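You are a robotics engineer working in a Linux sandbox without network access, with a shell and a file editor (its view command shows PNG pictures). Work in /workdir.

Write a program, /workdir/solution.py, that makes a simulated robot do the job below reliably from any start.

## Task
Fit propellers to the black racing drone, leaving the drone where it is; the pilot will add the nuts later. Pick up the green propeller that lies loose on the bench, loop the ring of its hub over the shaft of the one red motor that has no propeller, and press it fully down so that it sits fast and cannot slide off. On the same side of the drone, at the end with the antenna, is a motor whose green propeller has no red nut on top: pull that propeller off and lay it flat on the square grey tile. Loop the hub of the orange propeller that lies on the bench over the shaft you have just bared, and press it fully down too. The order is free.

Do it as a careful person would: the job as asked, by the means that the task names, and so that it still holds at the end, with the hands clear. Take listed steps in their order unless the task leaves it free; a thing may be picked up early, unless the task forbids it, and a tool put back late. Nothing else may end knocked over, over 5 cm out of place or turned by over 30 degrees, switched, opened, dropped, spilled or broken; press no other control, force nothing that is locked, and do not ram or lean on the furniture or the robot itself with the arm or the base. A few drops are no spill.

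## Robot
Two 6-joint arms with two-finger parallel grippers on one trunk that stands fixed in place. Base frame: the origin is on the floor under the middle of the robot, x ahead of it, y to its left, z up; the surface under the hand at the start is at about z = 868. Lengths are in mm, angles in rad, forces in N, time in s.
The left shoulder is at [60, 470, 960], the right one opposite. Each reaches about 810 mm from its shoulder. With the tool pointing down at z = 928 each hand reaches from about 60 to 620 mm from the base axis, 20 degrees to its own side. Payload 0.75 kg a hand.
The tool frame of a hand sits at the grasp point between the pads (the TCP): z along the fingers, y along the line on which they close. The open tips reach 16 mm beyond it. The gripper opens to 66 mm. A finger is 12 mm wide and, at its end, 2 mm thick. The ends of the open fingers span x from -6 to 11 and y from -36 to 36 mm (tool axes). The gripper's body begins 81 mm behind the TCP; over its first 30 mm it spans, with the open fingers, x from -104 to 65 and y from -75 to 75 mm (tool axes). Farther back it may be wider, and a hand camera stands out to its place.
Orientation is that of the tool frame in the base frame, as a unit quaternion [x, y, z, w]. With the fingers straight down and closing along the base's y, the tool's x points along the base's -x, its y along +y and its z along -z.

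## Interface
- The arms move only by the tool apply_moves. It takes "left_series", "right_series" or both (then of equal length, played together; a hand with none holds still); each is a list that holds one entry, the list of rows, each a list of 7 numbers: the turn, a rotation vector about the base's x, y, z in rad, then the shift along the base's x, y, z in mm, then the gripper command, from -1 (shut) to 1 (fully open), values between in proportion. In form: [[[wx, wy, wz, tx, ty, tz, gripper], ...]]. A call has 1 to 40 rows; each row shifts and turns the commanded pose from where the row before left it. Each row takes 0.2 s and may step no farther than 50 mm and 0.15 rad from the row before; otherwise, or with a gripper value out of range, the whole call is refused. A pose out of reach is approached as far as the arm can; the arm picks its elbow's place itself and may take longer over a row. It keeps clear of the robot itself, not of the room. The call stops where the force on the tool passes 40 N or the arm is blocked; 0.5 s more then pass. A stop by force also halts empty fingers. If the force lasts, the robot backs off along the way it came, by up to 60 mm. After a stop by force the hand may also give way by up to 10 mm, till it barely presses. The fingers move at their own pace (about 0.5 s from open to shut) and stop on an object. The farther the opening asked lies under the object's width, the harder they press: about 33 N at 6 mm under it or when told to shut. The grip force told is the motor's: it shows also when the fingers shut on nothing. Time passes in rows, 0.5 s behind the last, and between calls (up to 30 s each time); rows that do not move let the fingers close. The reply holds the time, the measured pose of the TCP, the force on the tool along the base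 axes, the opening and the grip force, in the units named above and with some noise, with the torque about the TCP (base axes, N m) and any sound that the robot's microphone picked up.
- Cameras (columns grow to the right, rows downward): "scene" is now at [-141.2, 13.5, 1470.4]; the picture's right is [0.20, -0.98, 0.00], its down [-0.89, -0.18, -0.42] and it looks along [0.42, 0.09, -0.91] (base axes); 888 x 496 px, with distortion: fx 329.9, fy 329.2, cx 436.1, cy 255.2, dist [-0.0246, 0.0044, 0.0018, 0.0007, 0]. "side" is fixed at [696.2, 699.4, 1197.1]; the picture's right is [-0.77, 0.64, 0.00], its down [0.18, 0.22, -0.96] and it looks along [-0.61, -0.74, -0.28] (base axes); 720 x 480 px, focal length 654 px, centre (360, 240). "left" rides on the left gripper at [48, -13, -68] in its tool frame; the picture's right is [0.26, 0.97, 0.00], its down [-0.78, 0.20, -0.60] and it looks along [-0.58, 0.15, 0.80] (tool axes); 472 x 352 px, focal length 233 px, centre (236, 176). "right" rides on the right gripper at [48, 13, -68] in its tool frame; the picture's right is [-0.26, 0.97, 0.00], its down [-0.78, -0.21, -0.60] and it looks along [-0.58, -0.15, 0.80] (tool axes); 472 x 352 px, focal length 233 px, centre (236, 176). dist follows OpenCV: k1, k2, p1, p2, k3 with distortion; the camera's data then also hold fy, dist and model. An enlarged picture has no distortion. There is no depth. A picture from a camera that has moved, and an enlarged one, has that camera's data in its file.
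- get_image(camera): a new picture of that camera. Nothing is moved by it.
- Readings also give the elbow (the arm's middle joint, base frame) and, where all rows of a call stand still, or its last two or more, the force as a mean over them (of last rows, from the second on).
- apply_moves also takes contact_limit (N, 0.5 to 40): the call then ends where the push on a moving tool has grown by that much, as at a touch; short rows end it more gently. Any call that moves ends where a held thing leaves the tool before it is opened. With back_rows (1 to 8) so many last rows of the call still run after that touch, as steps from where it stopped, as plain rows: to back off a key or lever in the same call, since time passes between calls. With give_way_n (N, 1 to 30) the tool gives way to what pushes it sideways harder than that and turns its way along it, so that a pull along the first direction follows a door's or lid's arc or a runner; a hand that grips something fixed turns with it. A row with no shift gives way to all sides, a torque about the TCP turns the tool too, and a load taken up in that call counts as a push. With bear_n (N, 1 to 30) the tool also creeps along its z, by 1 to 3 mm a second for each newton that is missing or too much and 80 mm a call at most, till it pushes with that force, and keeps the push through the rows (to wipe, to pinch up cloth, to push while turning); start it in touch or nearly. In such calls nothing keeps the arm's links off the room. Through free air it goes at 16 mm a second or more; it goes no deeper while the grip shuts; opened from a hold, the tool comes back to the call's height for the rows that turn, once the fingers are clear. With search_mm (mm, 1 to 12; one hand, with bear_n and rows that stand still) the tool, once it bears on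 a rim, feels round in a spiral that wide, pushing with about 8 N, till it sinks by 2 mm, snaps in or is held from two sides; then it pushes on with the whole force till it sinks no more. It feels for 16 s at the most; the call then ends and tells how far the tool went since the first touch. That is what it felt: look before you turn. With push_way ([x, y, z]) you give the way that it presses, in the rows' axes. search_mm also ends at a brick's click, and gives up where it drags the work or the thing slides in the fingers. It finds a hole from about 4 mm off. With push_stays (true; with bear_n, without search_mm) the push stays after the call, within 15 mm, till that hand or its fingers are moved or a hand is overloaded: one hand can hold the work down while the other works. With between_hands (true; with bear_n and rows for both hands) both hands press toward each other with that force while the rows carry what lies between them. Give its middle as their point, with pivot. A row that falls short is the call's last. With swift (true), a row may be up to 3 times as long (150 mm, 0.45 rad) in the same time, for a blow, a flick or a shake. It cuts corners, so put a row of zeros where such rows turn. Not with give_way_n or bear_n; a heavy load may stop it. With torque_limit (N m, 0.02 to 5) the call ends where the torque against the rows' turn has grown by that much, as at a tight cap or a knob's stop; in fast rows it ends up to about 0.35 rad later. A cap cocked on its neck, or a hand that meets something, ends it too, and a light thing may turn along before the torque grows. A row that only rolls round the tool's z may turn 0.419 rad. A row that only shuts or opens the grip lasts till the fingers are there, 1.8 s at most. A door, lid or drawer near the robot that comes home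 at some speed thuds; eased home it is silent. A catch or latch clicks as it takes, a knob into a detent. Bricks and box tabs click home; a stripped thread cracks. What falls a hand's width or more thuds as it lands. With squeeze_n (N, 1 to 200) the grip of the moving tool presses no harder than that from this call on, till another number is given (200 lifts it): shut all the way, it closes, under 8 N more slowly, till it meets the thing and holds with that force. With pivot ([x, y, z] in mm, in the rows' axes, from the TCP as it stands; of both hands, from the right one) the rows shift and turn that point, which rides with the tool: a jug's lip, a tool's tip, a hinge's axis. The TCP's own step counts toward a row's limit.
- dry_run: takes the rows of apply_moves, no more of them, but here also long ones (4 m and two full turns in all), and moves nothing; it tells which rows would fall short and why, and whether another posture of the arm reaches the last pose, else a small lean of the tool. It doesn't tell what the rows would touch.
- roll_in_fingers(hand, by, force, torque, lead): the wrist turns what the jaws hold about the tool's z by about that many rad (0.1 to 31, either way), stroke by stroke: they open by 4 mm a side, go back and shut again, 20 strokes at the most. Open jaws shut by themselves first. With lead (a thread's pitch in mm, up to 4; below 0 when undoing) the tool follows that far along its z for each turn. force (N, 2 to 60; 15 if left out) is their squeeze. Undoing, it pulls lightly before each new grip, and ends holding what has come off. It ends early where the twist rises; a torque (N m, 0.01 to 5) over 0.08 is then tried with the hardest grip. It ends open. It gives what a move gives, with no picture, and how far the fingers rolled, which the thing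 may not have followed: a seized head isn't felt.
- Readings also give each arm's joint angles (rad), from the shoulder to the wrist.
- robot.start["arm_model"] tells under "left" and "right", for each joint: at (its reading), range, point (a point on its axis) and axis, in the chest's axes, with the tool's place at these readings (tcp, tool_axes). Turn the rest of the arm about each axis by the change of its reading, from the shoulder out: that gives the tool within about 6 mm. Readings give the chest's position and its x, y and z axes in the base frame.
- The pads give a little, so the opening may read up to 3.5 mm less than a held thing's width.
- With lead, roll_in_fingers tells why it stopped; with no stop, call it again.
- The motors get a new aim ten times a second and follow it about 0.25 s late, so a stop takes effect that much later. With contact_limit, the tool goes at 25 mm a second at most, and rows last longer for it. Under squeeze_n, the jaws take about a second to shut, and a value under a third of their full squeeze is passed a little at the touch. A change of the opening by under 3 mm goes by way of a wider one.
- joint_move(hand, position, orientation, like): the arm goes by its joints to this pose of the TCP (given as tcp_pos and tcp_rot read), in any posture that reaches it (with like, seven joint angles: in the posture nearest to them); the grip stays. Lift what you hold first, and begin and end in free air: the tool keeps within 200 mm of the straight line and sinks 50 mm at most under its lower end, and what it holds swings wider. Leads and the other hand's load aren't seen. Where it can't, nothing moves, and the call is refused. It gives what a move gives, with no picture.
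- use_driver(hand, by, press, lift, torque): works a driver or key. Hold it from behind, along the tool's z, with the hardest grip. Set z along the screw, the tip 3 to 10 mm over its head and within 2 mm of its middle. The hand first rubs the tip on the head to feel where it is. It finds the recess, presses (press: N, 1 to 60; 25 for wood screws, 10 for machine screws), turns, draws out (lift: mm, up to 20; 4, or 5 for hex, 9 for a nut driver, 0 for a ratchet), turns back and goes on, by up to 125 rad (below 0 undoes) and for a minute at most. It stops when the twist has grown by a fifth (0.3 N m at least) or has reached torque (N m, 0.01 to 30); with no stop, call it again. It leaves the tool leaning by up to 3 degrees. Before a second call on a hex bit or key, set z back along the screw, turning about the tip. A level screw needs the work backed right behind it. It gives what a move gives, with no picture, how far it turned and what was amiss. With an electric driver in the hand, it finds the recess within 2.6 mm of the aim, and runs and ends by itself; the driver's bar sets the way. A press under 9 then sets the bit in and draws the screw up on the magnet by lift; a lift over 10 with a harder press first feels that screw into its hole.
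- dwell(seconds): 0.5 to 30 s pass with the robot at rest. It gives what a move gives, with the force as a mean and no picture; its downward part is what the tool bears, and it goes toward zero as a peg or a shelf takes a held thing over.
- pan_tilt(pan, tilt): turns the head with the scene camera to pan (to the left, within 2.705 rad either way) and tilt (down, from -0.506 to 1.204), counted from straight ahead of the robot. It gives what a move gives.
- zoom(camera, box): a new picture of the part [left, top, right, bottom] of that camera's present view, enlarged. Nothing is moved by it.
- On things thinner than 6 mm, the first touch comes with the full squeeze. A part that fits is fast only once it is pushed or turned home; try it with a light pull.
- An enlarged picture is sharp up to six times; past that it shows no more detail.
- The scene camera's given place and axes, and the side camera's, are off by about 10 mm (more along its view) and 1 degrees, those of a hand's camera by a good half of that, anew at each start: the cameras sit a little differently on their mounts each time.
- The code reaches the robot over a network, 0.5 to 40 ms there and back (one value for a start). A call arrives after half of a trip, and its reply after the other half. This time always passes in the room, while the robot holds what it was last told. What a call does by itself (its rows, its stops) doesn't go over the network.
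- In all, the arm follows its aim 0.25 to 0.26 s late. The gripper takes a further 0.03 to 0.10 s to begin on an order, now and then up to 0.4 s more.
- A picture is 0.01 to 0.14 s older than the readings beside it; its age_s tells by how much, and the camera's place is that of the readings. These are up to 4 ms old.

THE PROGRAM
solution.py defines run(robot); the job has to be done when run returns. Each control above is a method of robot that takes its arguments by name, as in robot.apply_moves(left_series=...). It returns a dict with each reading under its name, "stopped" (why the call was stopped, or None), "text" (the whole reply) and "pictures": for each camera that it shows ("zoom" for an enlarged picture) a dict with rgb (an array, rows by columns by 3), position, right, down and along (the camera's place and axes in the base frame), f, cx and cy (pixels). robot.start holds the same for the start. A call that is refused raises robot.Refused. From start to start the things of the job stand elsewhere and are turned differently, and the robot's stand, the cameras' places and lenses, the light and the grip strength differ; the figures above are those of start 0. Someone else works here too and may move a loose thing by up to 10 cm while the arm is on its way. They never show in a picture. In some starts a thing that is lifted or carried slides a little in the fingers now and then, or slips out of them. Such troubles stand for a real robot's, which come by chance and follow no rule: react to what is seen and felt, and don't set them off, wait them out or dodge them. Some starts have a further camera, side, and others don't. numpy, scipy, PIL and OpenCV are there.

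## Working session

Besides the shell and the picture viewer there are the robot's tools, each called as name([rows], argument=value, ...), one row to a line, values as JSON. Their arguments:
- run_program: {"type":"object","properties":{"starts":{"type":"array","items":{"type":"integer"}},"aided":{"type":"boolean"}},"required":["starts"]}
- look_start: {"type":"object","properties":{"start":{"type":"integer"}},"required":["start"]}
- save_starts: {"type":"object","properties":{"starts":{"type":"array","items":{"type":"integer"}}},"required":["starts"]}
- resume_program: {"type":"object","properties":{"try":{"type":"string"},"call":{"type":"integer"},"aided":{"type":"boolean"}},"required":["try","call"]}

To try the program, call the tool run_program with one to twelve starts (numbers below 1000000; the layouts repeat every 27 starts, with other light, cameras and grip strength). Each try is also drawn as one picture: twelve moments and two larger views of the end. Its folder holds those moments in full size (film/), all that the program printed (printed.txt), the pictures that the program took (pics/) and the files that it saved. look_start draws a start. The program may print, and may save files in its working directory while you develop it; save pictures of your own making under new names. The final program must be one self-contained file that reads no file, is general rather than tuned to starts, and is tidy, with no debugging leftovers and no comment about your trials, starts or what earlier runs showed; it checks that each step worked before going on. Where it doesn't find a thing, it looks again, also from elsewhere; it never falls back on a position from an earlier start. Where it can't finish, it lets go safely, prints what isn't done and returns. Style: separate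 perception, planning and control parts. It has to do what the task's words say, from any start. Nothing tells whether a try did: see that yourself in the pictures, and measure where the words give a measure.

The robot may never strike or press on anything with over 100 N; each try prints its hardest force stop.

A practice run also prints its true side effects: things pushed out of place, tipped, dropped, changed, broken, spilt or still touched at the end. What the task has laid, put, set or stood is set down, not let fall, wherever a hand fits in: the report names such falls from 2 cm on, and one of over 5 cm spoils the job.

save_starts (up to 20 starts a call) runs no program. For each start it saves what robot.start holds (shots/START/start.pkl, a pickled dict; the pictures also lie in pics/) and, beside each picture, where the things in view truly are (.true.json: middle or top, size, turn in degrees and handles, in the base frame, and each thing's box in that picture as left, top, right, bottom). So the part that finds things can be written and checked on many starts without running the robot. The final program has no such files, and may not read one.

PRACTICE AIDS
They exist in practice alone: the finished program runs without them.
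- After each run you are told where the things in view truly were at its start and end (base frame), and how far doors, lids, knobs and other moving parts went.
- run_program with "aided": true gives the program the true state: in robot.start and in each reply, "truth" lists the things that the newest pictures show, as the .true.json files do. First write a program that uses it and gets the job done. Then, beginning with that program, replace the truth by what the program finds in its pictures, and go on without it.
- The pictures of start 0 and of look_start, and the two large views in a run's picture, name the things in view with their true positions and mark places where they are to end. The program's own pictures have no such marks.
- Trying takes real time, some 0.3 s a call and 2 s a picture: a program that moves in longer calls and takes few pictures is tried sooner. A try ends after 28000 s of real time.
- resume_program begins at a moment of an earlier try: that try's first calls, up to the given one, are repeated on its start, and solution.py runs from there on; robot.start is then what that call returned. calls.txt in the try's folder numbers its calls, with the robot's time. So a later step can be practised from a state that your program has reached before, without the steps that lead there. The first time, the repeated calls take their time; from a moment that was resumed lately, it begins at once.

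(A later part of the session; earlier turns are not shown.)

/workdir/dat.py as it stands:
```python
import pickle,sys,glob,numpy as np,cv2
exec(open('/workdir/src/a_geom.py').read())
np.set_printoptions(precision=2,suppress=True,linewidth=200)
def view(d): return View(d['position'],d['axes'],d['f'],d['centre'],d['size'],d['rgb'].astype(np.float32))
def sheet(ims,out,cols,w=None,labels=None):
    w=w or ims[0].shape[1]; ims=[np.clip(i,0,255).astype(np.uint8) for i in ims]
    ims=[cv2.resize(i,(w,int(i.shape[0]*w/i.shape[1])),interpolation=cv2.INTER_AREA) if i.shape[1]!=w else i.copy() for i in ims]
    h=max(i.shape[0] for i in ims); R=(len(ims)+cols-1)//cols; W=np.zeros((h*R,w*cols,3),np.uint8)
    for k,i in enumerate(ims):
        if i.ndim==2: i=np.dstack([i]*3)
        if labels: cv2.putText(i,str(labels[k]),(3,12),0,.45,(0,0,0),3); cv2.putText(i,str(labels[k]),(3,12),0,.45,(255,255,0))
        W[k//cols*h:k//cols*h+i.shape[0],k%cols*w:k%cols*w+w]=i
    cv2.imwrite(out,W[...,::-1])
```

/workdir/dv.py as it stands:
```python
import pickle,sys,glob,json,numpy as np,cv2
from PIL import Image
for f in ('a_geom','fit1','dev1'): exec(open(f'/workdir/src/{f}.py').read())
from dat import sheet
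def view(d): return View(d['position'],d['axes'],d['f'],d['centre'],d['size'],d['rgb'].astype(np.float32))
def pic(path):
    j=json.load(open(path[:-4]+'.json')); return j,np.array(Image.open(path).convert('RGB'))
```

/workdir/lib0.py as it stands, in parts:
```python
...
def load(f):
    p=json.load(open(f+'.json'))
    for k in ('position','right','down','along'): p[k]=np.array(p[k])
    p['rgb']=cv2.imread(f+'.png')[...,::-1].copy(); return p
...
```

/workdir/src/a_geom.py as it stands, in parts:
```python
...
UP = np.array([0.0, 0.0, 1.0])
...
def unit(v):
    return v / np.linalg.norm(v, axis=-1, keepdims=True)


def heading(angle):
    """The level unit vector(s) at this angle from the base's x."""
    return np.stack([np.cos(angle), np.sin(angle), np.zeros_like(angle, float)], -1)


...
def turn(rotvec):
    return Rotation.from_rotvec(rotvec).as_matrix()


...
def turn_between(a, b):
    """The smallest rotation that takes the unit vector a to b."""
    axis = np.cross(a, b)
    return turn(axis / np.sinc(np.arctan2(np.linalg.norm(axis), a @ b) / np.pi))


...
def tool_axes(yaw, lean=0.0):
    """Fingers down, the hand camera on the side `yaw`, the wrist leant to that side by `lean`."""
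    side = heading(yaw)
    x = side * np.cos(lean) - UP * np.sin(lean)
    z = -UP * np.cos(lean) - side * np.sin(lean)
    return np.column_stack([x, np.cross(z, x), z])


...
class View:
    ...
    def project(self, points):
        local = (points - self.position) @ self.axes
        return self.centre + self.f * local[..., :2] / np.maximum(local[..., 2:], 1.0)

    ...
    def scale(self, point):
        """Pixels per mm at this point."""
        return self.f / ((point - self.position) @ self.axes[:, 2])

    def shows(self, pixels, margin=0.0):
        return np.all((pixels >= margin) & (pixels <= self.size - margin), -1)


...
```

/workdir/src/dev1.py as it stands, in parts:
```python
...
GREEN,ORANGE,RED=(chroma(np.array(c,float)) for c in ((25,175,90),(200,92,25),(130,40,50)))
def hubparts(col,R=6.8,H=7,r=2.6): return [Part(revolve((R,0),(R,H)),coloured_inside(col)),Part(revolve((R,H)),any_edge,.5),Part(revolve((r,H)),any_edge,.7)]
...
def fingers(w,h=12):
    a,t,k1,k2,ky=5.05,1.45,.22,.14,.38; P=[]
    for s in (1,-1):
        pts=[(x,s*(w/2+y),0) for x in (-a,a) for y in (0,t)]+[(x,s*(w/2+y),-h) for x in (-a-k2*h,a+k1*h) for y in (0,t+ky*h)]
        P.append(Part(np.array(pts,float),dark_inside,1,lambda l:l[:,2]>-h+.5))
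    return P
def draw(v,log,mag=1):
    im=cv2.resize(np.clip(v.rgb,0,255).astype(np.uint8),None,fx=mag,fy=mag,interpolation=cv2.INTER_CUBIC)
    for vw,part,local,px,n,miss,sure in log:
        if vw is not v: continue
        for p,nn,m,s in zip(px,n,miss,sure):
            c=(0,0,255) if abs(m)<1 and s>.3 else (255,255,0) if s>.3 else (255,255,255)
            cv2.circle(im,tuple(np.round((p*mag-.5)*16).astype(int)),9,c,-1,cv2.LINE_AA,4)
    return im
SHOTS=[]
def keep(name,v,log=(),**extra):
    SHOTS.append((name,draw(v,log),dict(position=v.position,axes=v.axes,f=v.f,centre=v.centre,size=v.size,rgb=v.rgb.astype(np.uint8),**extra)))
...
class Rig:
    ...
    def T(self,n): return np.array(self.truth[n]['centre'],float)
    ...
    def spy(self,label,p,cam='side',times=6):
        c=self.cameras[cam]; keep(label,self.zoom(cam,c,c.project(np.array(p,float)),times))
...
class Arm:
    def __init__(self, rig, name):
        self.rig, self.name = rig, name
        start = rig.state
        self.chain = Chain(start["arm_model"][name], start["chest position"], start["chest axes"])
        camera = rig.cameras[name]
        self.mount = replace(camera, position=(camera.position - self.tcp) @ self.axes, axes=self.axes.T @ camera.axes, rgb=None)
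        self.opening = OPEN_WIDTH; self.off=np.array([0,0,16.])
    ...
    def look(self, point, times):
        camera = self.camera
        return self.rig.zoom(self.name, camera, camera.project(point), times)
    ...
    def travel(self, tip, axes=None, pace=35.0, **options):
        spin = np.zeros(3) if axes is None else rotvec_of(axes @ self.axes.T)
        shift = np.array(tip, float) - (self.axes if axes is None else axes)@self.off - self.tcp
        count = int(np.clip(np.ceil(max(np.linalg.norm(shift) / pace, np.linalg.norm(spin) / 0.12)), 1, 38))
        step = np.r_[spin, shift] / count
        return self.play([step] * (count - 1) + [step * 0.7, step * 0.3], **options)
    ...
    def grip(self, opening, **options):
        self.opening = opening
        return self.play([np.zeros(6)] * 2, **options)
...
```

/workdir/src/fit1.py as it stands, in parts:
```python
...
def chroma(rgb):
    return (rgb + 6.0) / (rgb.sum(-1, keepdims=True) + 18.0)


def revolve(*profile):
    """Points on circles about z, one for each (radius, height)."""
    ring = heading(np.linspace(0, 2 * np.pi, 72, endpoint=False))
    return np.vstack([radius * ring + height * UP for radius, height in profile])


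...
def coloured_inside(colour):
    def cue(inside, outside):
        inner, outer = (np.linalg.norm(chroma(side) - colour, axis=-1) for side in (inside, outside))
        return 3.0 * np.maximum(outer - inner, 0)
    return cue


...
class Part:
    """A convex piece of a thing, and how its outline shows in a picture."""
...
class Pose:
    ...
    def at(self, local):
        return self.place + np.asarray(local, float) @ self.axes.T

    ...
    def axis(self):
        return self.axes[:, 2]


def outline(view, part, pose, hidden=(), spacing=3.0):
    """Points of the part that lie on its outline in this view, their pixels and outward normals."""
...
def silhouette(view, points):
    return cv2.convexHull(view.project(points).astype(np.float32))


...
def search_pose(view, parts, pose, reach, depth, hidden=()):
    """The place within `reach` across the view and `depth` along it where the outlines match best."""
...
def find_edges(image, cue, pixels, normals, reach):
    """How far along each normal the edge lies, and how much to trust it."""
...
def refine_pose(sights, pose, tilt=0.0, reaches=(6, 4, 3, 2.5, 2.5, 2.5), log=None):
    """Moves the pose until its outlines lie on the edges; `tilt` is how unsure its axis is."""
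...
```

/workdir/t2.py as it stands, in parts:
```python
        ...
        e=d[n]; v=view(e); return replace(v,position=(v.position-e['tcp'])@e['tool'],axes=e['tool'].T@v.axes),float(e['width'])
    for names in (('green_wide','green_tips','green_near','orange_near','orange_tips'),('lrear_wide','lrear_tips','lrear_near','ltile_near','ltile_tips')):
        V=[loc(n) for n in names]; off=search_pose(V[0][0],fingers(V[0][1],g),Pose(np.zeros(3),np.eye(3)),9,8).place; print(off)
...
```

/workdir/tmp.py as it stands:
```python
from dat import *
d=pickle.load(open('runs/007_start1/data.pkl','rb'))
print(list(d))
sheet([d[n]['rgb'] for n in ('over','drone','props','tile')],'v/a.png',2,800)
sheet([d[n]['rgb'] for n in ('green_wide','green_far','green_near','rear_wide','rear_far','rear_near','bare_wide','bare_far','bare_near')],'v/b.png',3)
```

View /workdir/v/a.png

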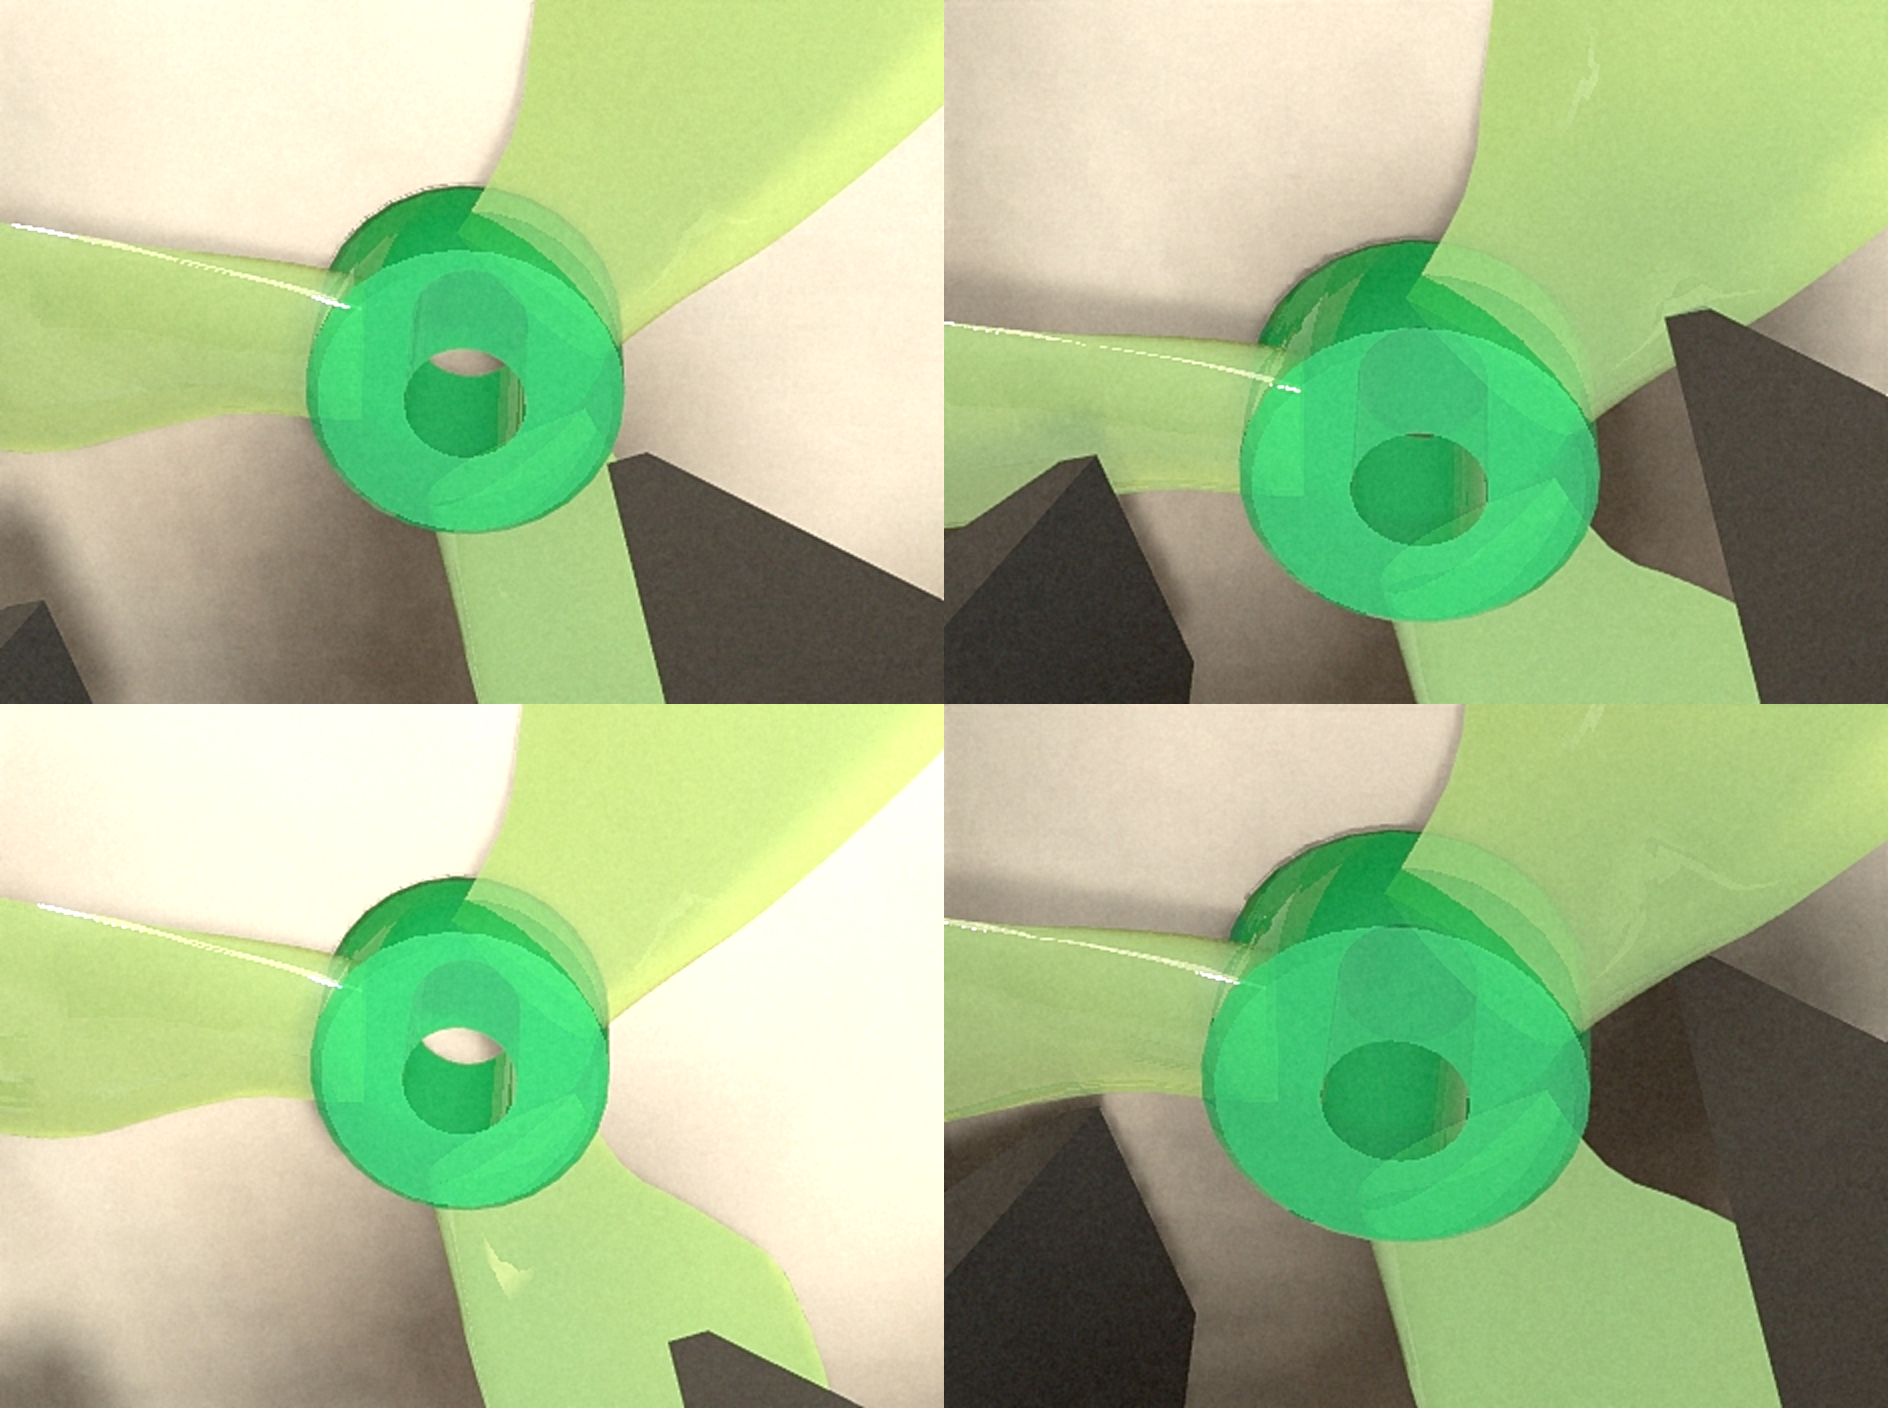

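```bash
cd /workdir && cat > t3.py <<'E'
from dv import *
d=pickle.load(open('runs/010_start0/data.pkl','rb'))
names=('1_far','2_near','3_nearer','7_after','8_near','9_nearer','10_down')
def parts(g):
    R,H,c,r=g
    return [Part(revolve((R-c,0),(R,c),(R,H-c),(R-c,H)),coloured_inside(GREEN),1,lambda l:l[:,2]>1),Part(revolve((R-c,0),(R,c),(R,H-c),(R-c,H)),coloured_inside(GREEN),1,lambda l:l[:,2]<1),Part(revolve((R-c,H)),any_edge,.5),Part(revolve((r,H)),any_edge,.7),Part(revolve((r,0)),any_edge,.3)]
for g in ((6.8,7,.3,2.6),(6.8,6.6,.3,2.6),(6.8,6.3,.3,2.6),(6.8,6.6,.4,2.55)):
  print(g)
  for n in names:
    e=d[n]; v=view(e); t=Pose(e['tcp']+e['tool']@e['off'],e['tool']); hid=[silhouette(v,t.at(p.points)) for p in fingers(e['width'],45)]; log=[]
    p=refine_pose([(v,parts(g),hid)],Pose(e['place'],e['pax']),.1,log=log)
    print('  ',n,p.place,np.degrees(p.axis[:2]),'q %.2f'%p.quality,' | '.join('%.2f(%d%%)'%(np.median(m[(s>.3)])/v.scale(p.place),100*np.mean((abs(m)<1)&(s>.3))) for _,_,_,_,_,m,s in log))
E
python3 t3.py
```

```text
(6.8, 7, 0.3, 2.6)
   1_far [ 302.45 -181.85  878.39] [0.75 0.74] q 0.69 -0.01(98%) | 0.01(95%) | 0.29(17%) | 0.01(100%) | 0.01(82%)
   2_near [ 302.1  -181.39  879.37] [1.31 0.99] q 0.65 -0.01(96%) | 0.00(97%) | 0.13(11%) | 0.01(94%) | 0.04(75%)
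   3_nearer [ 302.22 -181.15  879.31] [1.55 1.29] q 0.62 -0.01(92%) | -0.00(92%) | 0.11(19%) | 0.01(87%) | 0.05(50%)
   7_after [ 304.28 -177.77  878.88] [1.33 0.86] q 0.67 -0.01(98%) | 0.00(95%) | 0.15(15%) | -0.00(92%) | 0.03(82%)
   8_near [ 304.09 -177.64  879.05] [1.22 0.73] q 0.64 -0.00(96%) | 0.00(97%) | 0.19(2%) | 0.01(92%) | 0.01(72%)
   9_nearer [ 303.83 -177.46  879.75] [1.63 1.29] q 0.62 -0.01(94%) | 0.00(97%) | 0.11(20%) | 0.01(86%) | 0.05(41%)
   10_down [ 303.56 -177.63  879.48] [1.5  1.29] q 0.60 -0.01(92%) | 0.02(73%) | 0.07(28%) | 0.00(79%) | 0.05(36%)
(6.8, 6.6, 0.3, 2.6)
   1_far [ 302.15 -182.19  879.61] [1.23 1.36] q 0.68 -0.02(98%) | 0.01(93%) | 0.24(15%) | -0.00(100%) | 0.02(82%)
   2_near [ 301.9  -181.58  880.48] [-1.7  -1.55] q 0.56 -0.02(93%) | -0.00(97%) | 0.15(29%) | -0.07(13%) | 0.02(29%)
   3_nearer [ 302.01 -181.3   880.3 ] [-1.65 -1.36] q 0.52 -0.01(83%) | -0.01(88%) | 0.14(34%) | 0.10(12%) | 0.01(19%)
   7_after [ 304.06 -177.98  880.11] [-1.89 -1.41] q 0.56 -0.02(93%) | 0.00(95%) | 0.16(30%) | -0.12(8%) | 0.03(20%)
   8_near [ 303.81 -177.85  880.44] [-1.63 -1.93] q 0.54 -0.00(88%) | 0.00(98%) | 0.18(26%) | -0.10(11%) | 0.00(10%)
   9_nearer [ 303.65 -177.6   880.64] [-1.55 -1.3 ] q 0.53 -0.01(83%) | -0.01(96%) | 0.12(38%) | 0.11(13%) | 0.01(17%)
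   10_down [ 303.36 -177.74  880.27] [-1.38 -1.49] q 0.51 -0.02(81%) | -0.01(78%) | 0.09(45%) | 0.11(9%) | 0.10(11%)
(6.8, 6.3, 0.3, 2.6)
   1_far [ 301.82 -182.51  881.24] [-0.51 -1.83] q 0.56 -0.02(77%) | -0.01(88%) | 0.16(41%) | -0.06(33%) | -0.02(20%)
   2_near [ 301.59 -181.82  881.32] [-1.32 -0.94] q 0.49 -0.02(72%) | -0.00(93%) | 0.14(31%) | -0.09(13%) | -0.00(33%)
   3_nearer [ 301.59 -181.54  881.17] [ 0.03 -1.71] q 0.48 -0.01(73%) | -0.00(83%) | 0.11(33%) | 0.04(13%) | -0.06(12%)
   7_after [ 303.79 -178.2   880.9 ] [-1.34 -1.04] q 0.52 -0.02(82%) | 0.00(94%) | 0.16(30%) | -0.13(10%) | 0.03(22%)
   8_near [ 303.55 -178.01  881.18] [-0.66 -1.94] q 0.51 -0.01(78%) | -0.00(94%) | 0.15(27%) | -0.07(20%) | -0.05(7%)
   9_nearer [ 303.21 -177.84  881.52] [ 0.06 -1.71] q 0.47 -0.02(71%) | -0.00(83%) | 0.10(34%) | 0.04(13%) | -0.03(9%)
   10_down [ 302.91 -178.    881.12] [ 0.1  -1.91] q 0.47 -0.01(72%) | 0.00(74%) | 0.09(40%) | 0.12(11%) | 0.13(5%)
(6.8, 6.6, 0.4, 2.55)
   1_far [ 302.   -182.38  880.25] [0.77 0.99] q 0.64 -0.03(98%) | 0.02(90%) | 0.31(2%) | 0.03(97%) | 0.06(58%)
   2_near [ 301.74 -181.71  880.96] [-2.41 -1.91] q 0.50 -0.02(74%) | -0.00(97%) | 0.18(29%) | -0.04(13%) | 0.06(24%)
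   3_nearer [ 301.79 -181.42  880.75] [-1.62 -2.21] q 0.47 -0.01(75%) | -0.01(88%) | 0.16(20%) | 0.03(20%) | 0.02(13%)
   7_after [ 303.92 -178.1   880.09] [1.56 1.2 ] q 0.59 -0.01(95%) | 0.03(90%) | 0.22(6%) | 0.00(66%) | 0.04(55%)
   8_near [ 303.75 -177.92  880.3 ] [1.2  0.78] q 0.57 -0.02(95%) | 0.03(80%) | 0.23(1%) | 0.02(69%) | 0.05(44%)
   9_nearer [ 303.45 -177.71  881.05] [-1.72 -2.07] q 0.46 -0.01(74%) | -0.01(96%) | 0.16(22%) | 0.06(13%) | 0.04(9%)
   10_down [ 303.17 -177.85  880.64] [-1.55 -2.2 ] q 0.46 -0.02(75%) | -0.01(74%) | 0.11(30%) | 0.08(9%) | 0.14(7%)
```

```bash
cd /workdir && sed -i 's/^def hubparts.*/def hubparts(col,R=6.8,H=7,r=2.6,c=.3): return [Part(revolve((R-c,0),(R,c),(R,H-c),(R-c,H)),coloured_inside(col)),Part(revolve((R,H-c),(R-c,H)),any_edge,.4),Part(revolve((r,H)),any_edge,.7)]/' src/dev1.py && cat > t4.py <<'E'
from dv import *
d=pickle.load(open('runs/010_start0/data.pkl','rb'))
names=('1_far','2_near','3_nearer','7_after','8_near','9_nearer','10_down')
S=[]
for k,n in enumerate(names):
    e=d[n]; v=view(e); t=Pose(e['tcp']+e['tool']@e['off'],e['tool']); hid=[silhouette(v,t.at(p.points*[1.3,1,1]+[0,0,1])) for p in fingers(e['width']-2,45)]
    p=refine_pose([(v,hubparts(GREEN),hid)],Pose(e['place'],e['pax']),.1); print(p.place,np.degrees(p.axis[:2]),p.quality)
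    p=refine_pose([(v,hubparts(GREEN),hid)],Pose(p.place,turn_between(UP,unit(np.r_[.023,.017,1]))),0)
    hid.append(silhouette(v,p.at(revolve((7,0),(7,7))))); S.append((v,p,hid,int(k>2)))
kn=np.array([5,8,11,14,17,20,24,30,38.]); rs=np.arange(6,38,.4); N=len(kn)
x=np.r_[np.full(N,3.4),np.full(N,6.),np.interp(kn,[5,10,18,38],[-3.4,-3.6,-8.5,-8]),np.full(N,1.),np.radians([60,62])]
def curves(x,p,j,sg=1):
    out=[]
    for b in range(3):
        a=x[4*N+j]+b*2*np.pi/3; u=heading(a); w=np.cross(UP,u)*sg
        for e in range(2):
            out.append(p.at(rs[:,None]*u+np.interp(rs,kn,x[2*e*N:(2*e+1)*N])[:,None]*w+np.interp(rs,kn,x[(2*e+1)*N:(2*e+2)*N])[:,None]*UP))
    return out
sg=int(sys.argv[1]); BL=chroma(np.array([150,180,70.]))
for reach in (30,25,15,10,6,4,4,3):
    D=[]
    for v,p,hid,j in S:
        im=cv2.GaussianBlur(v.rgb,(0,0),.8); C=[v.project(c) for c in curves(x,p,j,sg)]
        for k,px in enumerate(C):
            t=unit(np.gradient(px,axis=0)); n=t[:,::-1]*[1,-1]; n*=np.sign(((px-C[k^1])*n).sum(1))[:,None]
            m,s=find_edges(im,coloured_inside(BL),px,n,reach); good=v.shows(px,4)
            for h in hid: good&=[cv2.pointPolygonTest(h,tuple(q),True)<-4 for q in px.tolist()]
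            D.append((px+m[:,None]*n,n,s*good))
    def res(x):
        C=[v.project(c) for v,p,_,j in S for c in curves(x,p,j,sg)]
        return np.r_[np.concatenate([((c-P)*n).sum(1)*s for c,(P,n,s) in zip(C,D)]),np.diff(x[:4*N].reshape(4,N),2).ravel()*.7,(x[:2*N:N]-x[1:2*N:N])*.3,(x[0]+x[2*N])*10]
    x=optimize.least_squares(res,x,loss='soft_l1',f_scale=.3*reach).x
r=res(x); print(np.median(abs(r[r!=0]))); print(kn); print(x[:4*N].reshape(4,N),np.degrees(x[4*N:]))
ims=[]
for v,p,hid,j in S[:6]:
    im=v.rgb.astype(np.uint8).copy()
    for k,c in enumerate(curves(x,p,j,sg)): cv2.polylines(im,[((v.project(c)-.5)*16).astype(np.int32)],False,(255,0,0) if k%2==0 else (0,0,255),1,cv2.LINE_AA,4)
    ims.append(im)
sheet(ims,'v/a.png',3)
E
python3 t4.py -1; python3 t4.py 1
```

```text
[ 302.46 -181.84  878.43] [0.28 0.3 ] 0.8810495441231561
[ 302.13 -181.37  879.39] [0.41 0.31] 0.7507350356789982
[ 302.29 -181.1   879.27] [0.36 0.37] 0.7042902640919352
[ 304.32 -177.72  878.86] [0.46 0.1 ] 0.7965097621577327
[ 304.1  -177.63  879.11] [0.44 0.13] 0.826991703076866
[ 303.91 -177.41  879.68] [0.38 0.44] 0.7252493424463626
[ 303.63 -177.58  879.41] [0.37 0.41] 0.6822576310974057
0.2074792016135045
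[ 5.  8. 11. 14. 17. 20. 24. 30. 38.]
[[ 4.79  5.51  6.28  6.84  7.57  8.25  9.02 10.05 11.19]
 [ 4.79  5.35  6.39  7.54  7.81  8.02  8.18  8.48  8.07]
 [-4.79 -3.37 -3.97 -5.36 -6.68 -7.61 -7.48 -6.21 -3.64]
 [ 3.94  2.78  1.94  0.91  0.43  0.06 -0.08  0.34  1.18]] [72.84 72.51]
[ 302.46 -181.84  878.43] [0.28 0.3 ] 0.8810495441231561
[ 302.13 -181.37  879.39] [0.41 0.31] 0.7507350356789982
[ 302.29 -181.1   879.27] [0.36 0.37] 0.7042902640919352
[ 304.32 -177.72  878.86] [0.46 0.1 ] 0.7965097621577327
[ 304.1  -177.63  879.11] [0.44 0.13] 0.826991703076866
[ 303.91 -177.41  879.68] [0.38 0.44] 0.7252493424463626
[ 303.63 -177.58  879.41] [0.37 0.41] 0.6822576310974057
0.23076519709370358
[ 5.  8. 11. 14. 17. 20. 24. 30. 38.]
[[ 5.37  6.78  9.47 10.8  10.43  9.56  9.01  8.7   9.03]
 [ 3.08  2.29  1.03  2.97  6.49 10.24 13.35 14.93 16.4 ]
 [-3.79 -2.57 -2.28 -1.9  -1.43 -1.1  -0.51  0.57  2.2 ]
 [ 3.52  5.04  5.82  7.04  7.7   7.93  8.11  8.43  8.24]] [52.74 52.42]
```

```bash
cd /workdir && cat > t5.py <<'E'
from dv import *
st=pickle.load(open('shots/0/start.pkl','rb')); print(st['arm_model']['right']['range'])
class Rb: start=st
rig=Rig(Rb); R=rig.right; ims=[]; V=[]
for f,w in (('007',66.1),('009',21.8),('032',0.)):
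    j,im=pic(f'runs/010_start0/pics/{f}_zoom.png'); v=replace(R.mount,f=j['f'],centre=np.array([j['cx'],j['cy']]),rgb=im.astype(np.float32)); V.append((v,w))
for v,w in V:
    p=search_pose(v,fingers(w),Pose(np.array([3,-6,6.]),np.eye(3)),5,6 if w>60 else 0); print(p.place,p.quality); log=[]
    p=refine_pose([(v,fingers(w),())],p,0,(8,6,4,3),log=log); print(p.place,p.quality,v.project(p.place)); ims.append(draw(v,log,2))
sheet(ims,'v/a.png',2)
E
python3 t5.py
```

```text
[[-3.05433, 3.05433], [-1.81514, 1.22173], [0.0, 0.0], [0.03491, 3.10669], [-3.05433, 3.05433], [-1.8326, 2.19911], [-3.05433, 3.05433]]
[ 2.9  -6.76  5.79] 0.8256654885553281
[ 3.56 -6.92  5.58] 0.6216659264250116 [195.43 196.58]
[ 3.18 -6.69  6.  ] 0.8398266086883983
[ 3.77 -6.37  4.54] 0.6811839166141692 [159.03 220.1 ]
[ 2.72 -7.18  5.57] 0.3516238332995546
[ 2.76 -7.12  5.26] 0.31865904939354983 [218.97 227.87]
```

View /workdir/v/a.png

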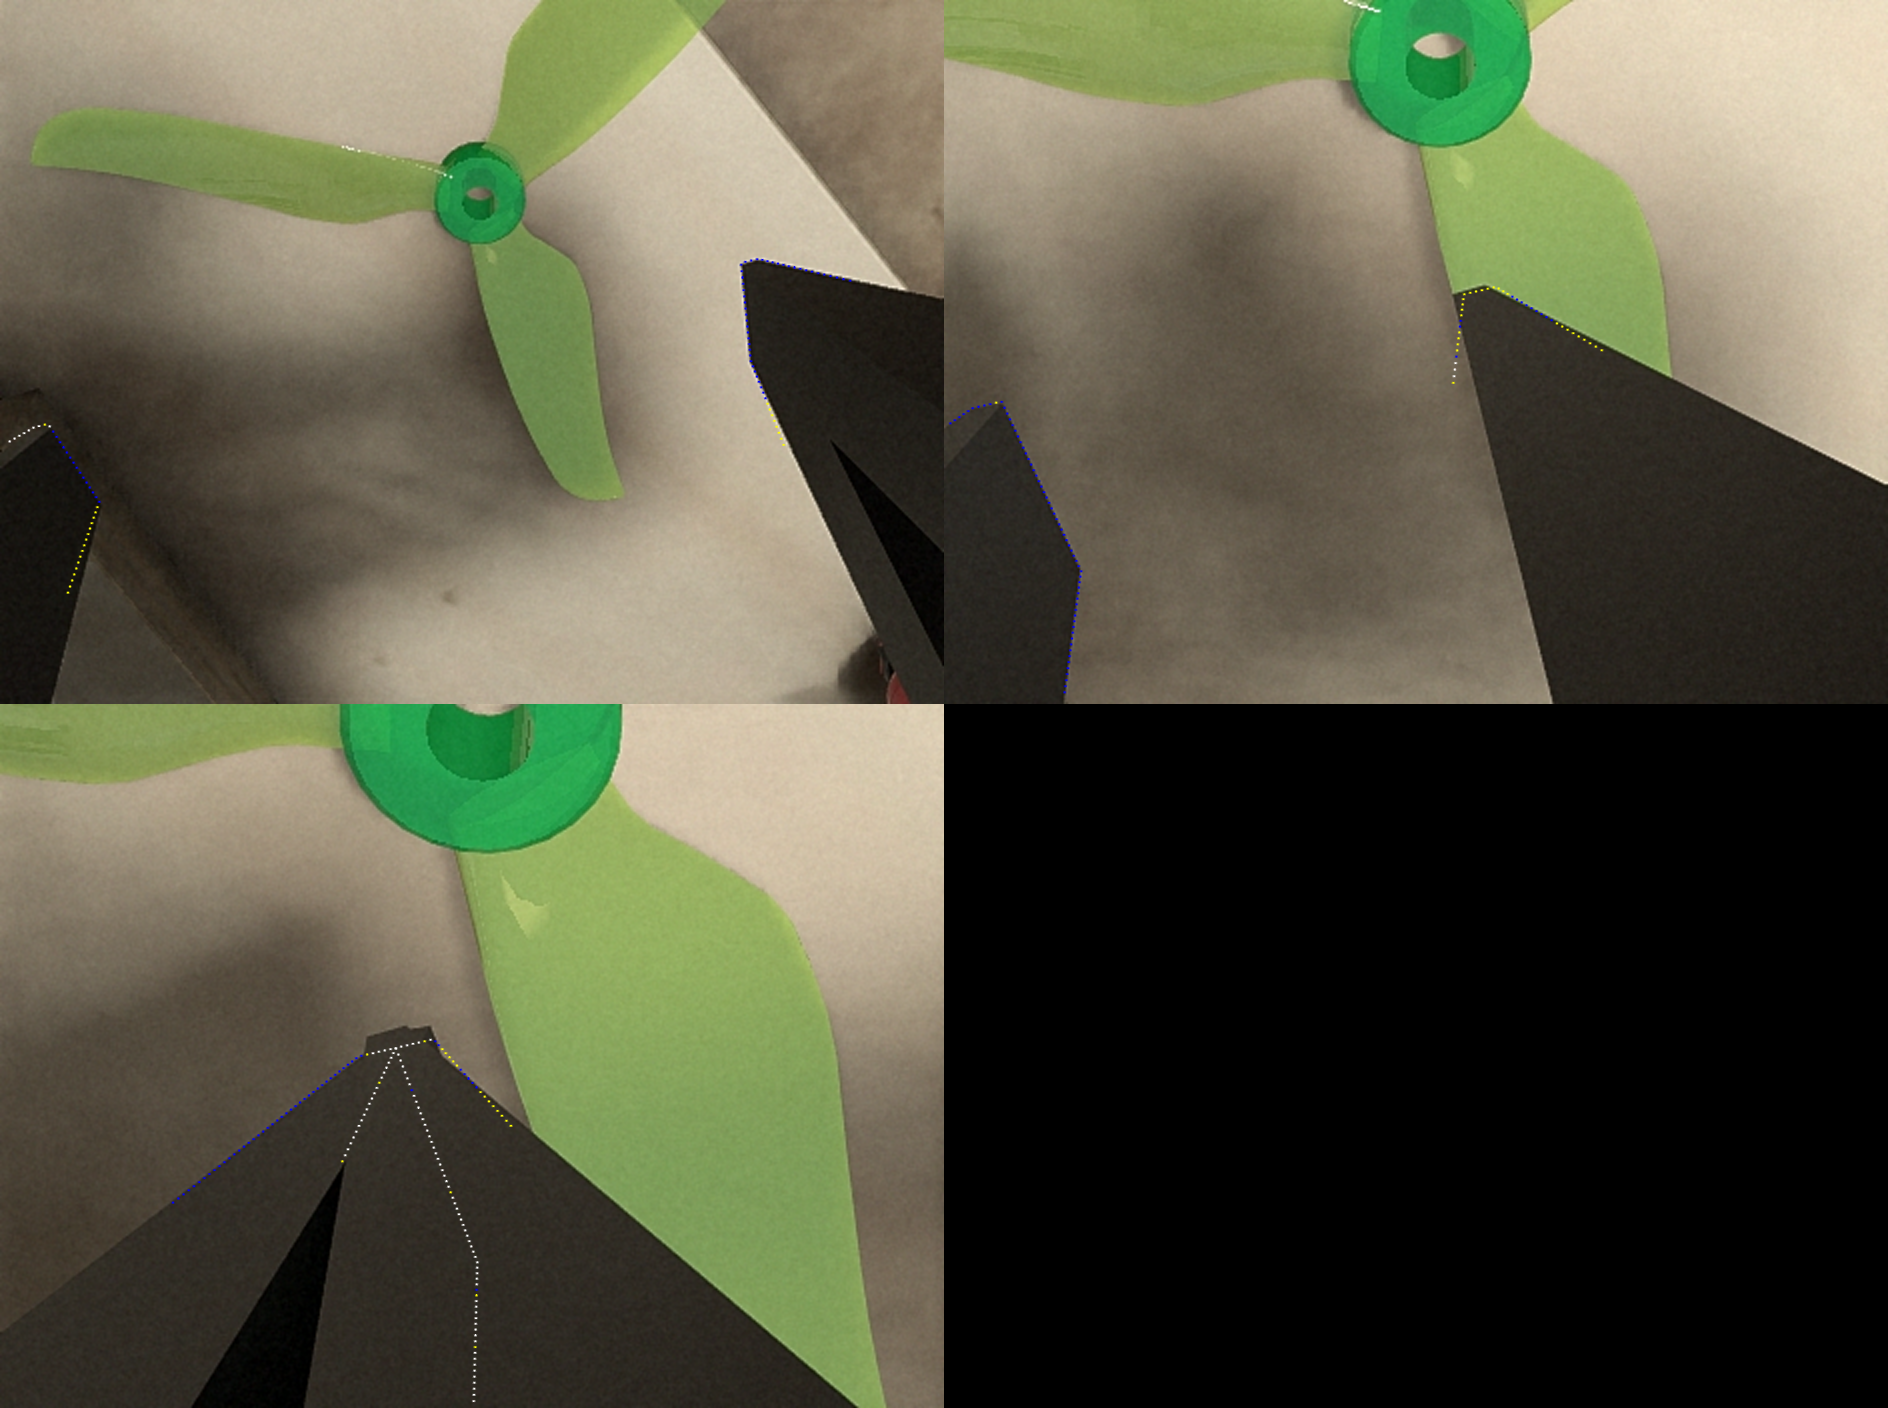

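```bash
cd /workdir && cat > src/exp3.py <<'E'
def job(rig):
    L,R=rig.left,rig.right
    p=np.array([430,440,1110.]); s=unit(rig.cameras['side'].position-p); z=unit(-UP-s*(-UP@s)); h=np.cross(z,s)
    for n,x in (('-x',-s),('y',h),('-xy',unit(h-s))):
        A=np.column_stack([x,np.cross(z,x),z]); L.travel(p,A); L.travel(p,A)
        for w in (0,14):
            L.grip(w); rig.spy(f'{n} {w}',L.tips.at([0,0,-20]),times=6); SHOTS[-1][2].update(tcp=L.tcp,tool=L.axes,width=L.width)
    L.travel([400,300,1000],tool_axes(np.pi))
    for w in (0,6,14,22,40,66):
        L.grip(w); keep(f'own {w}',L.look(L.tips.place,2),tcp=L.tcp,tool=L.axes,width=L.width)
E
cat src/a_geom.py src/fit1.py src/dev1.py src/exp3.py > solution.py
```

```text
(no output)
```

run_program(starts=[0], aided=true)

```text
start 0: the program ran to its end; ended at 30 s after 31 calls; force stops 0; side effects: none; picture: runs/011_start0/film.png
truly, at the start (base frame, mm): front left motor middle [183.0, 89.0, 889.0], turned to -0.0 degrees (shut 0.0, open 360.0); rear left propeller middle [310.0, -25.0, 901.0], turned -90.0 degrees; fireproof tile middle [299.0, 375.0, 871.0], turned -90.0 degrees; rear left motor middle [298.0, -30.0, 889.0], turned to -0.0 degrees (shut 0.0, open 360.0); drone antenna middle [404.0, 41.0, 940.0], turned -135.0 degrees; racing drone middle [321.0, 99.0, 887.0], turned -135.0 degrees; drone battery socket middle [396.0, 11.0, 889.0], turned to -0.0 degrees (shut 0.0, open 25.0); front right propeller nut middle [357.0, 244.0, 905.0], turned -85.0 degrees; front right propeller middle [350.0, 255.0, 899.0], turned -85.0 degrees; rear right propeller nut middle [448.0, 112.0, 908.0], turned -90.0 degrees; front right motor middle [345.0, 239.0, 890.0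], turned to -0.0 degrees (shut 0.0, open 360.0); rear right propeller middle [447.0, 98.0, 901.0], turned -90.0 degrees; front left propeller middle [305.0, -172.0, 873.0], turned -30.0 degrees; rear right motor middle [448.0, 112.0, 889.0], turned to -0.0 degrees (shut 0.0, open 360.0); anticlockwise spare propeller middle [339.0, -285.0, 873.0], turned -90.0 degrees; plywood strip middle [452.0, -133.0, 877.0], turned -117.0 degrees
truly, at the end (base frame, mm): front left motor middle [183.0, 89.0, 889.0], turned to -0.0 degrees (shut 0.0, open 360.0); rear left propeller middle [310.0, -25.0, 901.0], turned -90.0 degrees; fireproof tile middle [299.0, 375.0, 871.0], turned -90.0 degrees; rear left motor middle [298.0, -30.0, 889.0], turned to -0.0 degrees (shut 0.0, open 360.0); front right propeller nut middle [357.0, 244.0, 905.0], turned -85.0 degrees; front right propeller middle [350.0, 255.0, 899.0], turned -85.0 degrees; front right motor middle [345.0, 239.0, 890.0], turned to -0.0 degrees (shut 0.0, open 360.0); sanding sponge middle [528.0, 216.0, 881.0]; pencil middle [420.0, 460.0, 872.0], turned -30.0 degrees; rear right propeller nut middle [448.0, 112.0, 908.0], turned -90.0 degrees; rear right propeller middle [447.0, 98.0, 901.0], turned -90.0 degrees; tape wad middle [485.0, 152.0, 871.0], turned -90.0 degrees; front left propeller middle [305.0, -172.0, 873.0], turned -30.0 degrees; rear right motor middle [448.0, 112.0, 889.0], turned to -0.0 degrees (shut 0.0, open 360.0); light blue push pin middle [594.0, 244.0, 889.0], turned 23.0 degrees; push pin middle [607.0, 258.0, 888.0], turned -123.0 degrees
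truly, parts that move: front left motor turns from 0 (shut) to 360 (open) degrees: -0 at the start, -0 to -0 on the way, -0 at the end; rear left motor turns from 0 (shut) to 360 (open) degrees: -0 at the start, -0 to -0 on the way, -0 at the end; drone battery socket turns from 0 (shut) to 25 (open) degrees: -0 at the start, -0 to -0 on the way, -0 at the end; front right motor turns from 0 (shut) to 360 (open) degrees: -0 at the start, -0 to -0 on the way, -0 at the end; rear right motor turns from 0 (shut) to 360 (open) degrees: -0 at the start, -0 to -0 on the way, -0 at the end; kitchen scale tare button slides from 0 (shut) to 2 (open) mm: -0 at the start, -0 to -0 on the way, -0 at the end
```

View /workdir/runs/011_start0/sheet0.jpg

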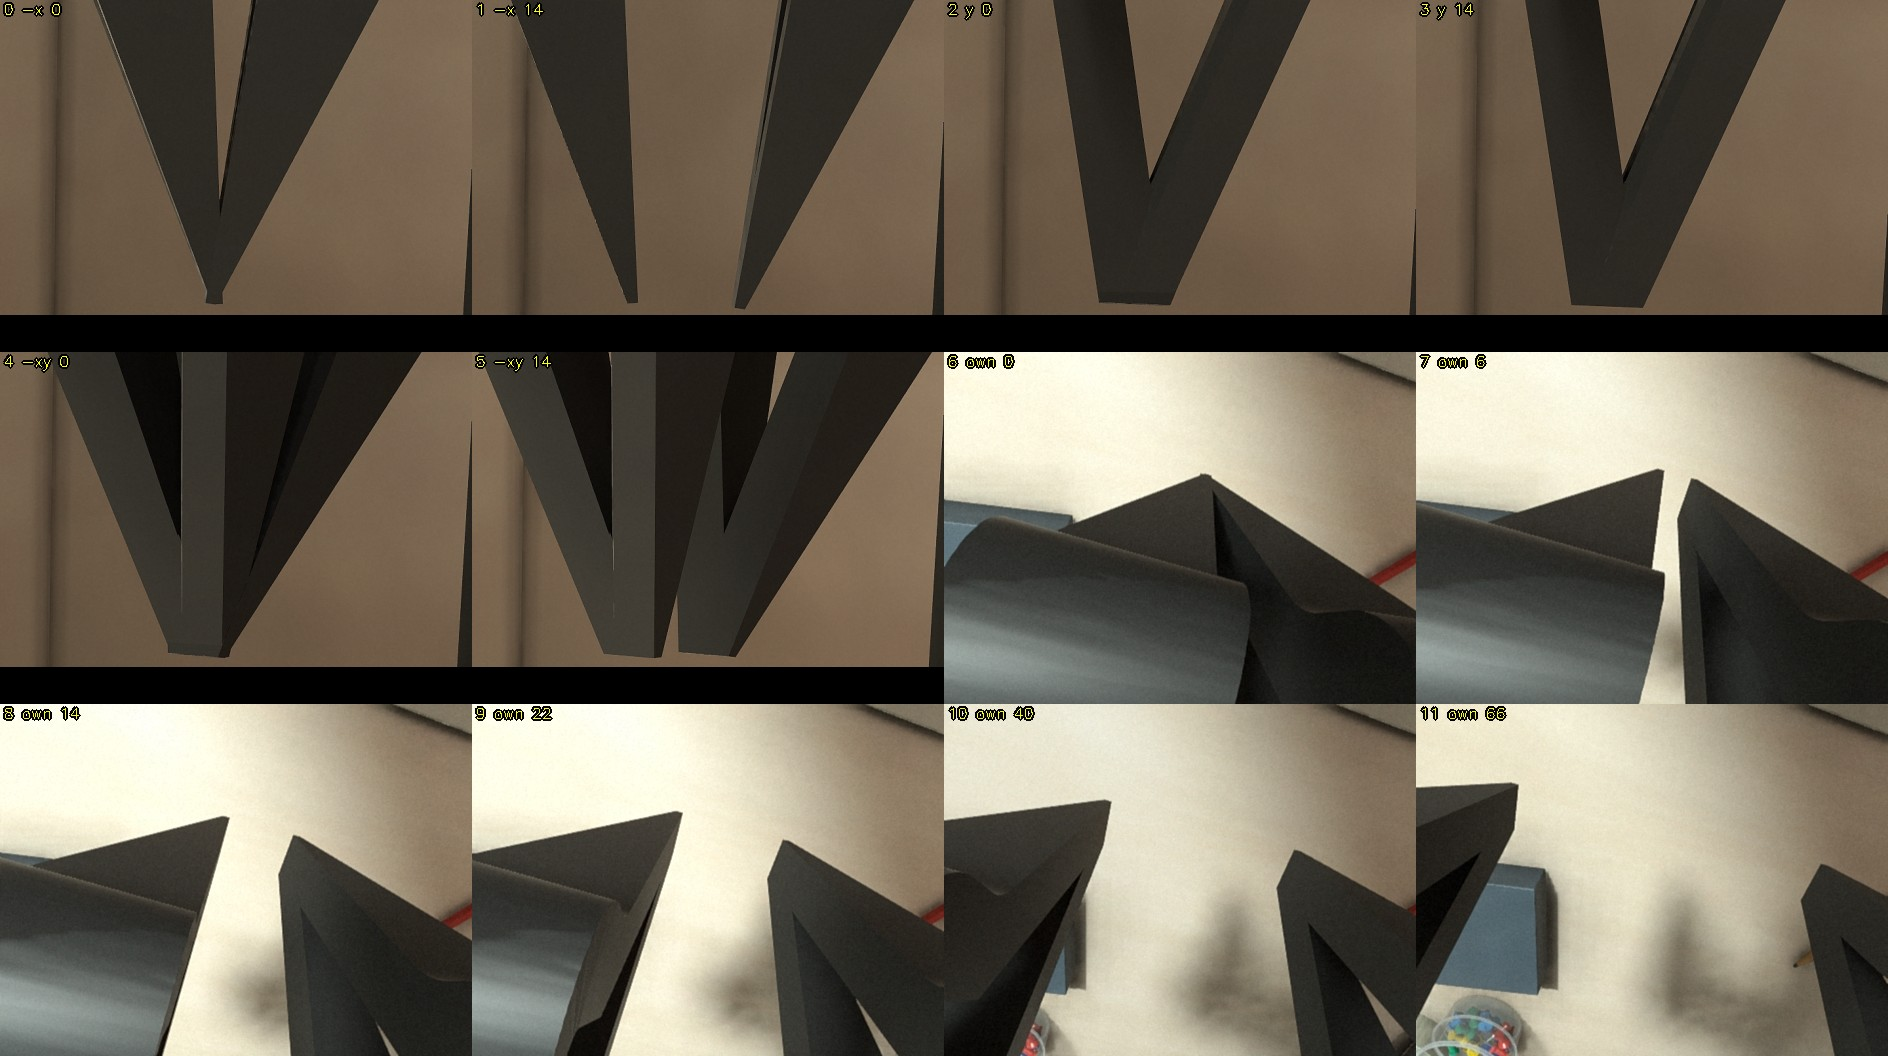

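```bash
cd /workdir && cat > t5.py <<'E'
from dv import *
def fing(w,g,h=14):
    a,t,k1,k2,ki,ko,dw=g; w=w+dw
    return [Part(np.array([(x,s*(w/2+y),0) for x in (-a,a) for y in (0,t)]+[(x,s*(w/2+y),-h) for x in (-a-k2*h,a+k1*h) for y in (ki*h,t+ko*h)],float),dark_inside,1,lambda l:l[:,2]>-h+.5) for s in (1,-1)]
def loc(e):
    v=view(e); return replace(v,position=(v.position-e['tcp'])@e['tool'],axes=e['tool'].T@v.axes),float(e['width'])
d=pickle.load(open('runs/011_start0/data.pkl','rb')); sets=[[loc(e) for n,e in list(d.items())[::-1][:5]]]
d=pickle.load(open('runs/007_start1/data.pkl','rb'))
sets+=[[loc(d[n]) for n in ('green_tips','green_near','orange_near','orange_tips')],[loc(d[n]) for n in ('lrear_tips','lrear_near','ltile_near','ltile_tips')]]
st=pickle.load(open('shots/0/start.pkl','rb'))
class Rb: start=st
R=Rig(Rb).right; V=[]
for f,w in (('007',66.1),('009',21.8)):
    j,im=pic(f'runs/010_start0/pics/{f}_zoom.png'); V.append((replace(R.mount,f=j['f'],centre=np.array([j['cx'],j['cy']]),rgb=im.astype(np.float32)),w))
sets.append(V); ims=[]
g=np.array([5.1,1.5,.405,.195,.088,.465,0])
for V in sets:
    off=search_pose(V[0][0],fing(V[0][1],g),Pose(np.array([0,0,16.]),np.eye(3)),12,14).place
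    x=np.r_[off,g,0,0,0]; print(off)
    for reach in (8,8,5,4,3,3,2):
        data=[]
        for v,w in V:
            im=cv2.GaussianBlur(v.rgb,(0,0),.8)
            for k,part in enumerate(fing(w,x[3:10])):
                l,px,n=outline(v,part,Pose(x[:3],turn(x[10:]*.01)))
                if not len(l): continue
                m,s=find_edges(im,dark_inside,px,n,reach); data.append((v,w,k,px+m[:,None]*n,s))
        def res(x):
            r=[]
            for v,w,k,P,s in data:
                poly=silhouette(v,Pose(x[:3],turn(x[10:]*.01)).at(fing(w,x[3:10],20)[k].points))
                r.append(s*[cv2.pointPolygonTest(poly,tuple(p),True) for p in P.tolist()])
            return np.r_[np.concatenate(r),x[10:]*1.,(x[5:9]-g[2:6])*100]
        x=optimize.least_squares(res,x,loss='cauchy',f_scale=.2*reach,jac=lambda x:np.column_stack([(res(x+e*.005)-res(x-e*.005))/.01 for e in np.eye(13)])).x
    print(np.round(x,3).tolist(),np.median(abs(res(x))))
E
python3 t5.py
```

```text
[ 3.51  2.79 23.76]
[4.628, 2.786, 23.941, 4.996, 1.532, 0.197, 0.327, 0.088, 0.463, -0.089, -0.908, -0.034, 0.478] 0.20316302783575385
[-3.19  2.82 20.03]
[-0.765, 2.635, 18.93, 4.949, 1.497, 0.207, 0.333, 0.086, 0.425, -0.532, 0.843, 0.17, 0.505] 0.27858045355492916
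[-3.21 -2.85 20.02]
[-2.066, -3.323, 20.886, 5.035, 1.259, 0.182, 0.382, 0.107, 0.465, 0.354, -0.17, 0.069, -0.061] 0.2928499277579618
[ 2.15 -6.61  4.72]
[3.304, -6.847, 5.544, 5.071, 1.575, 0.193, 0.36, 0.102, 0.451, -0.181, 0.648, -0.053, -0.05] 0.07277724244367961
```

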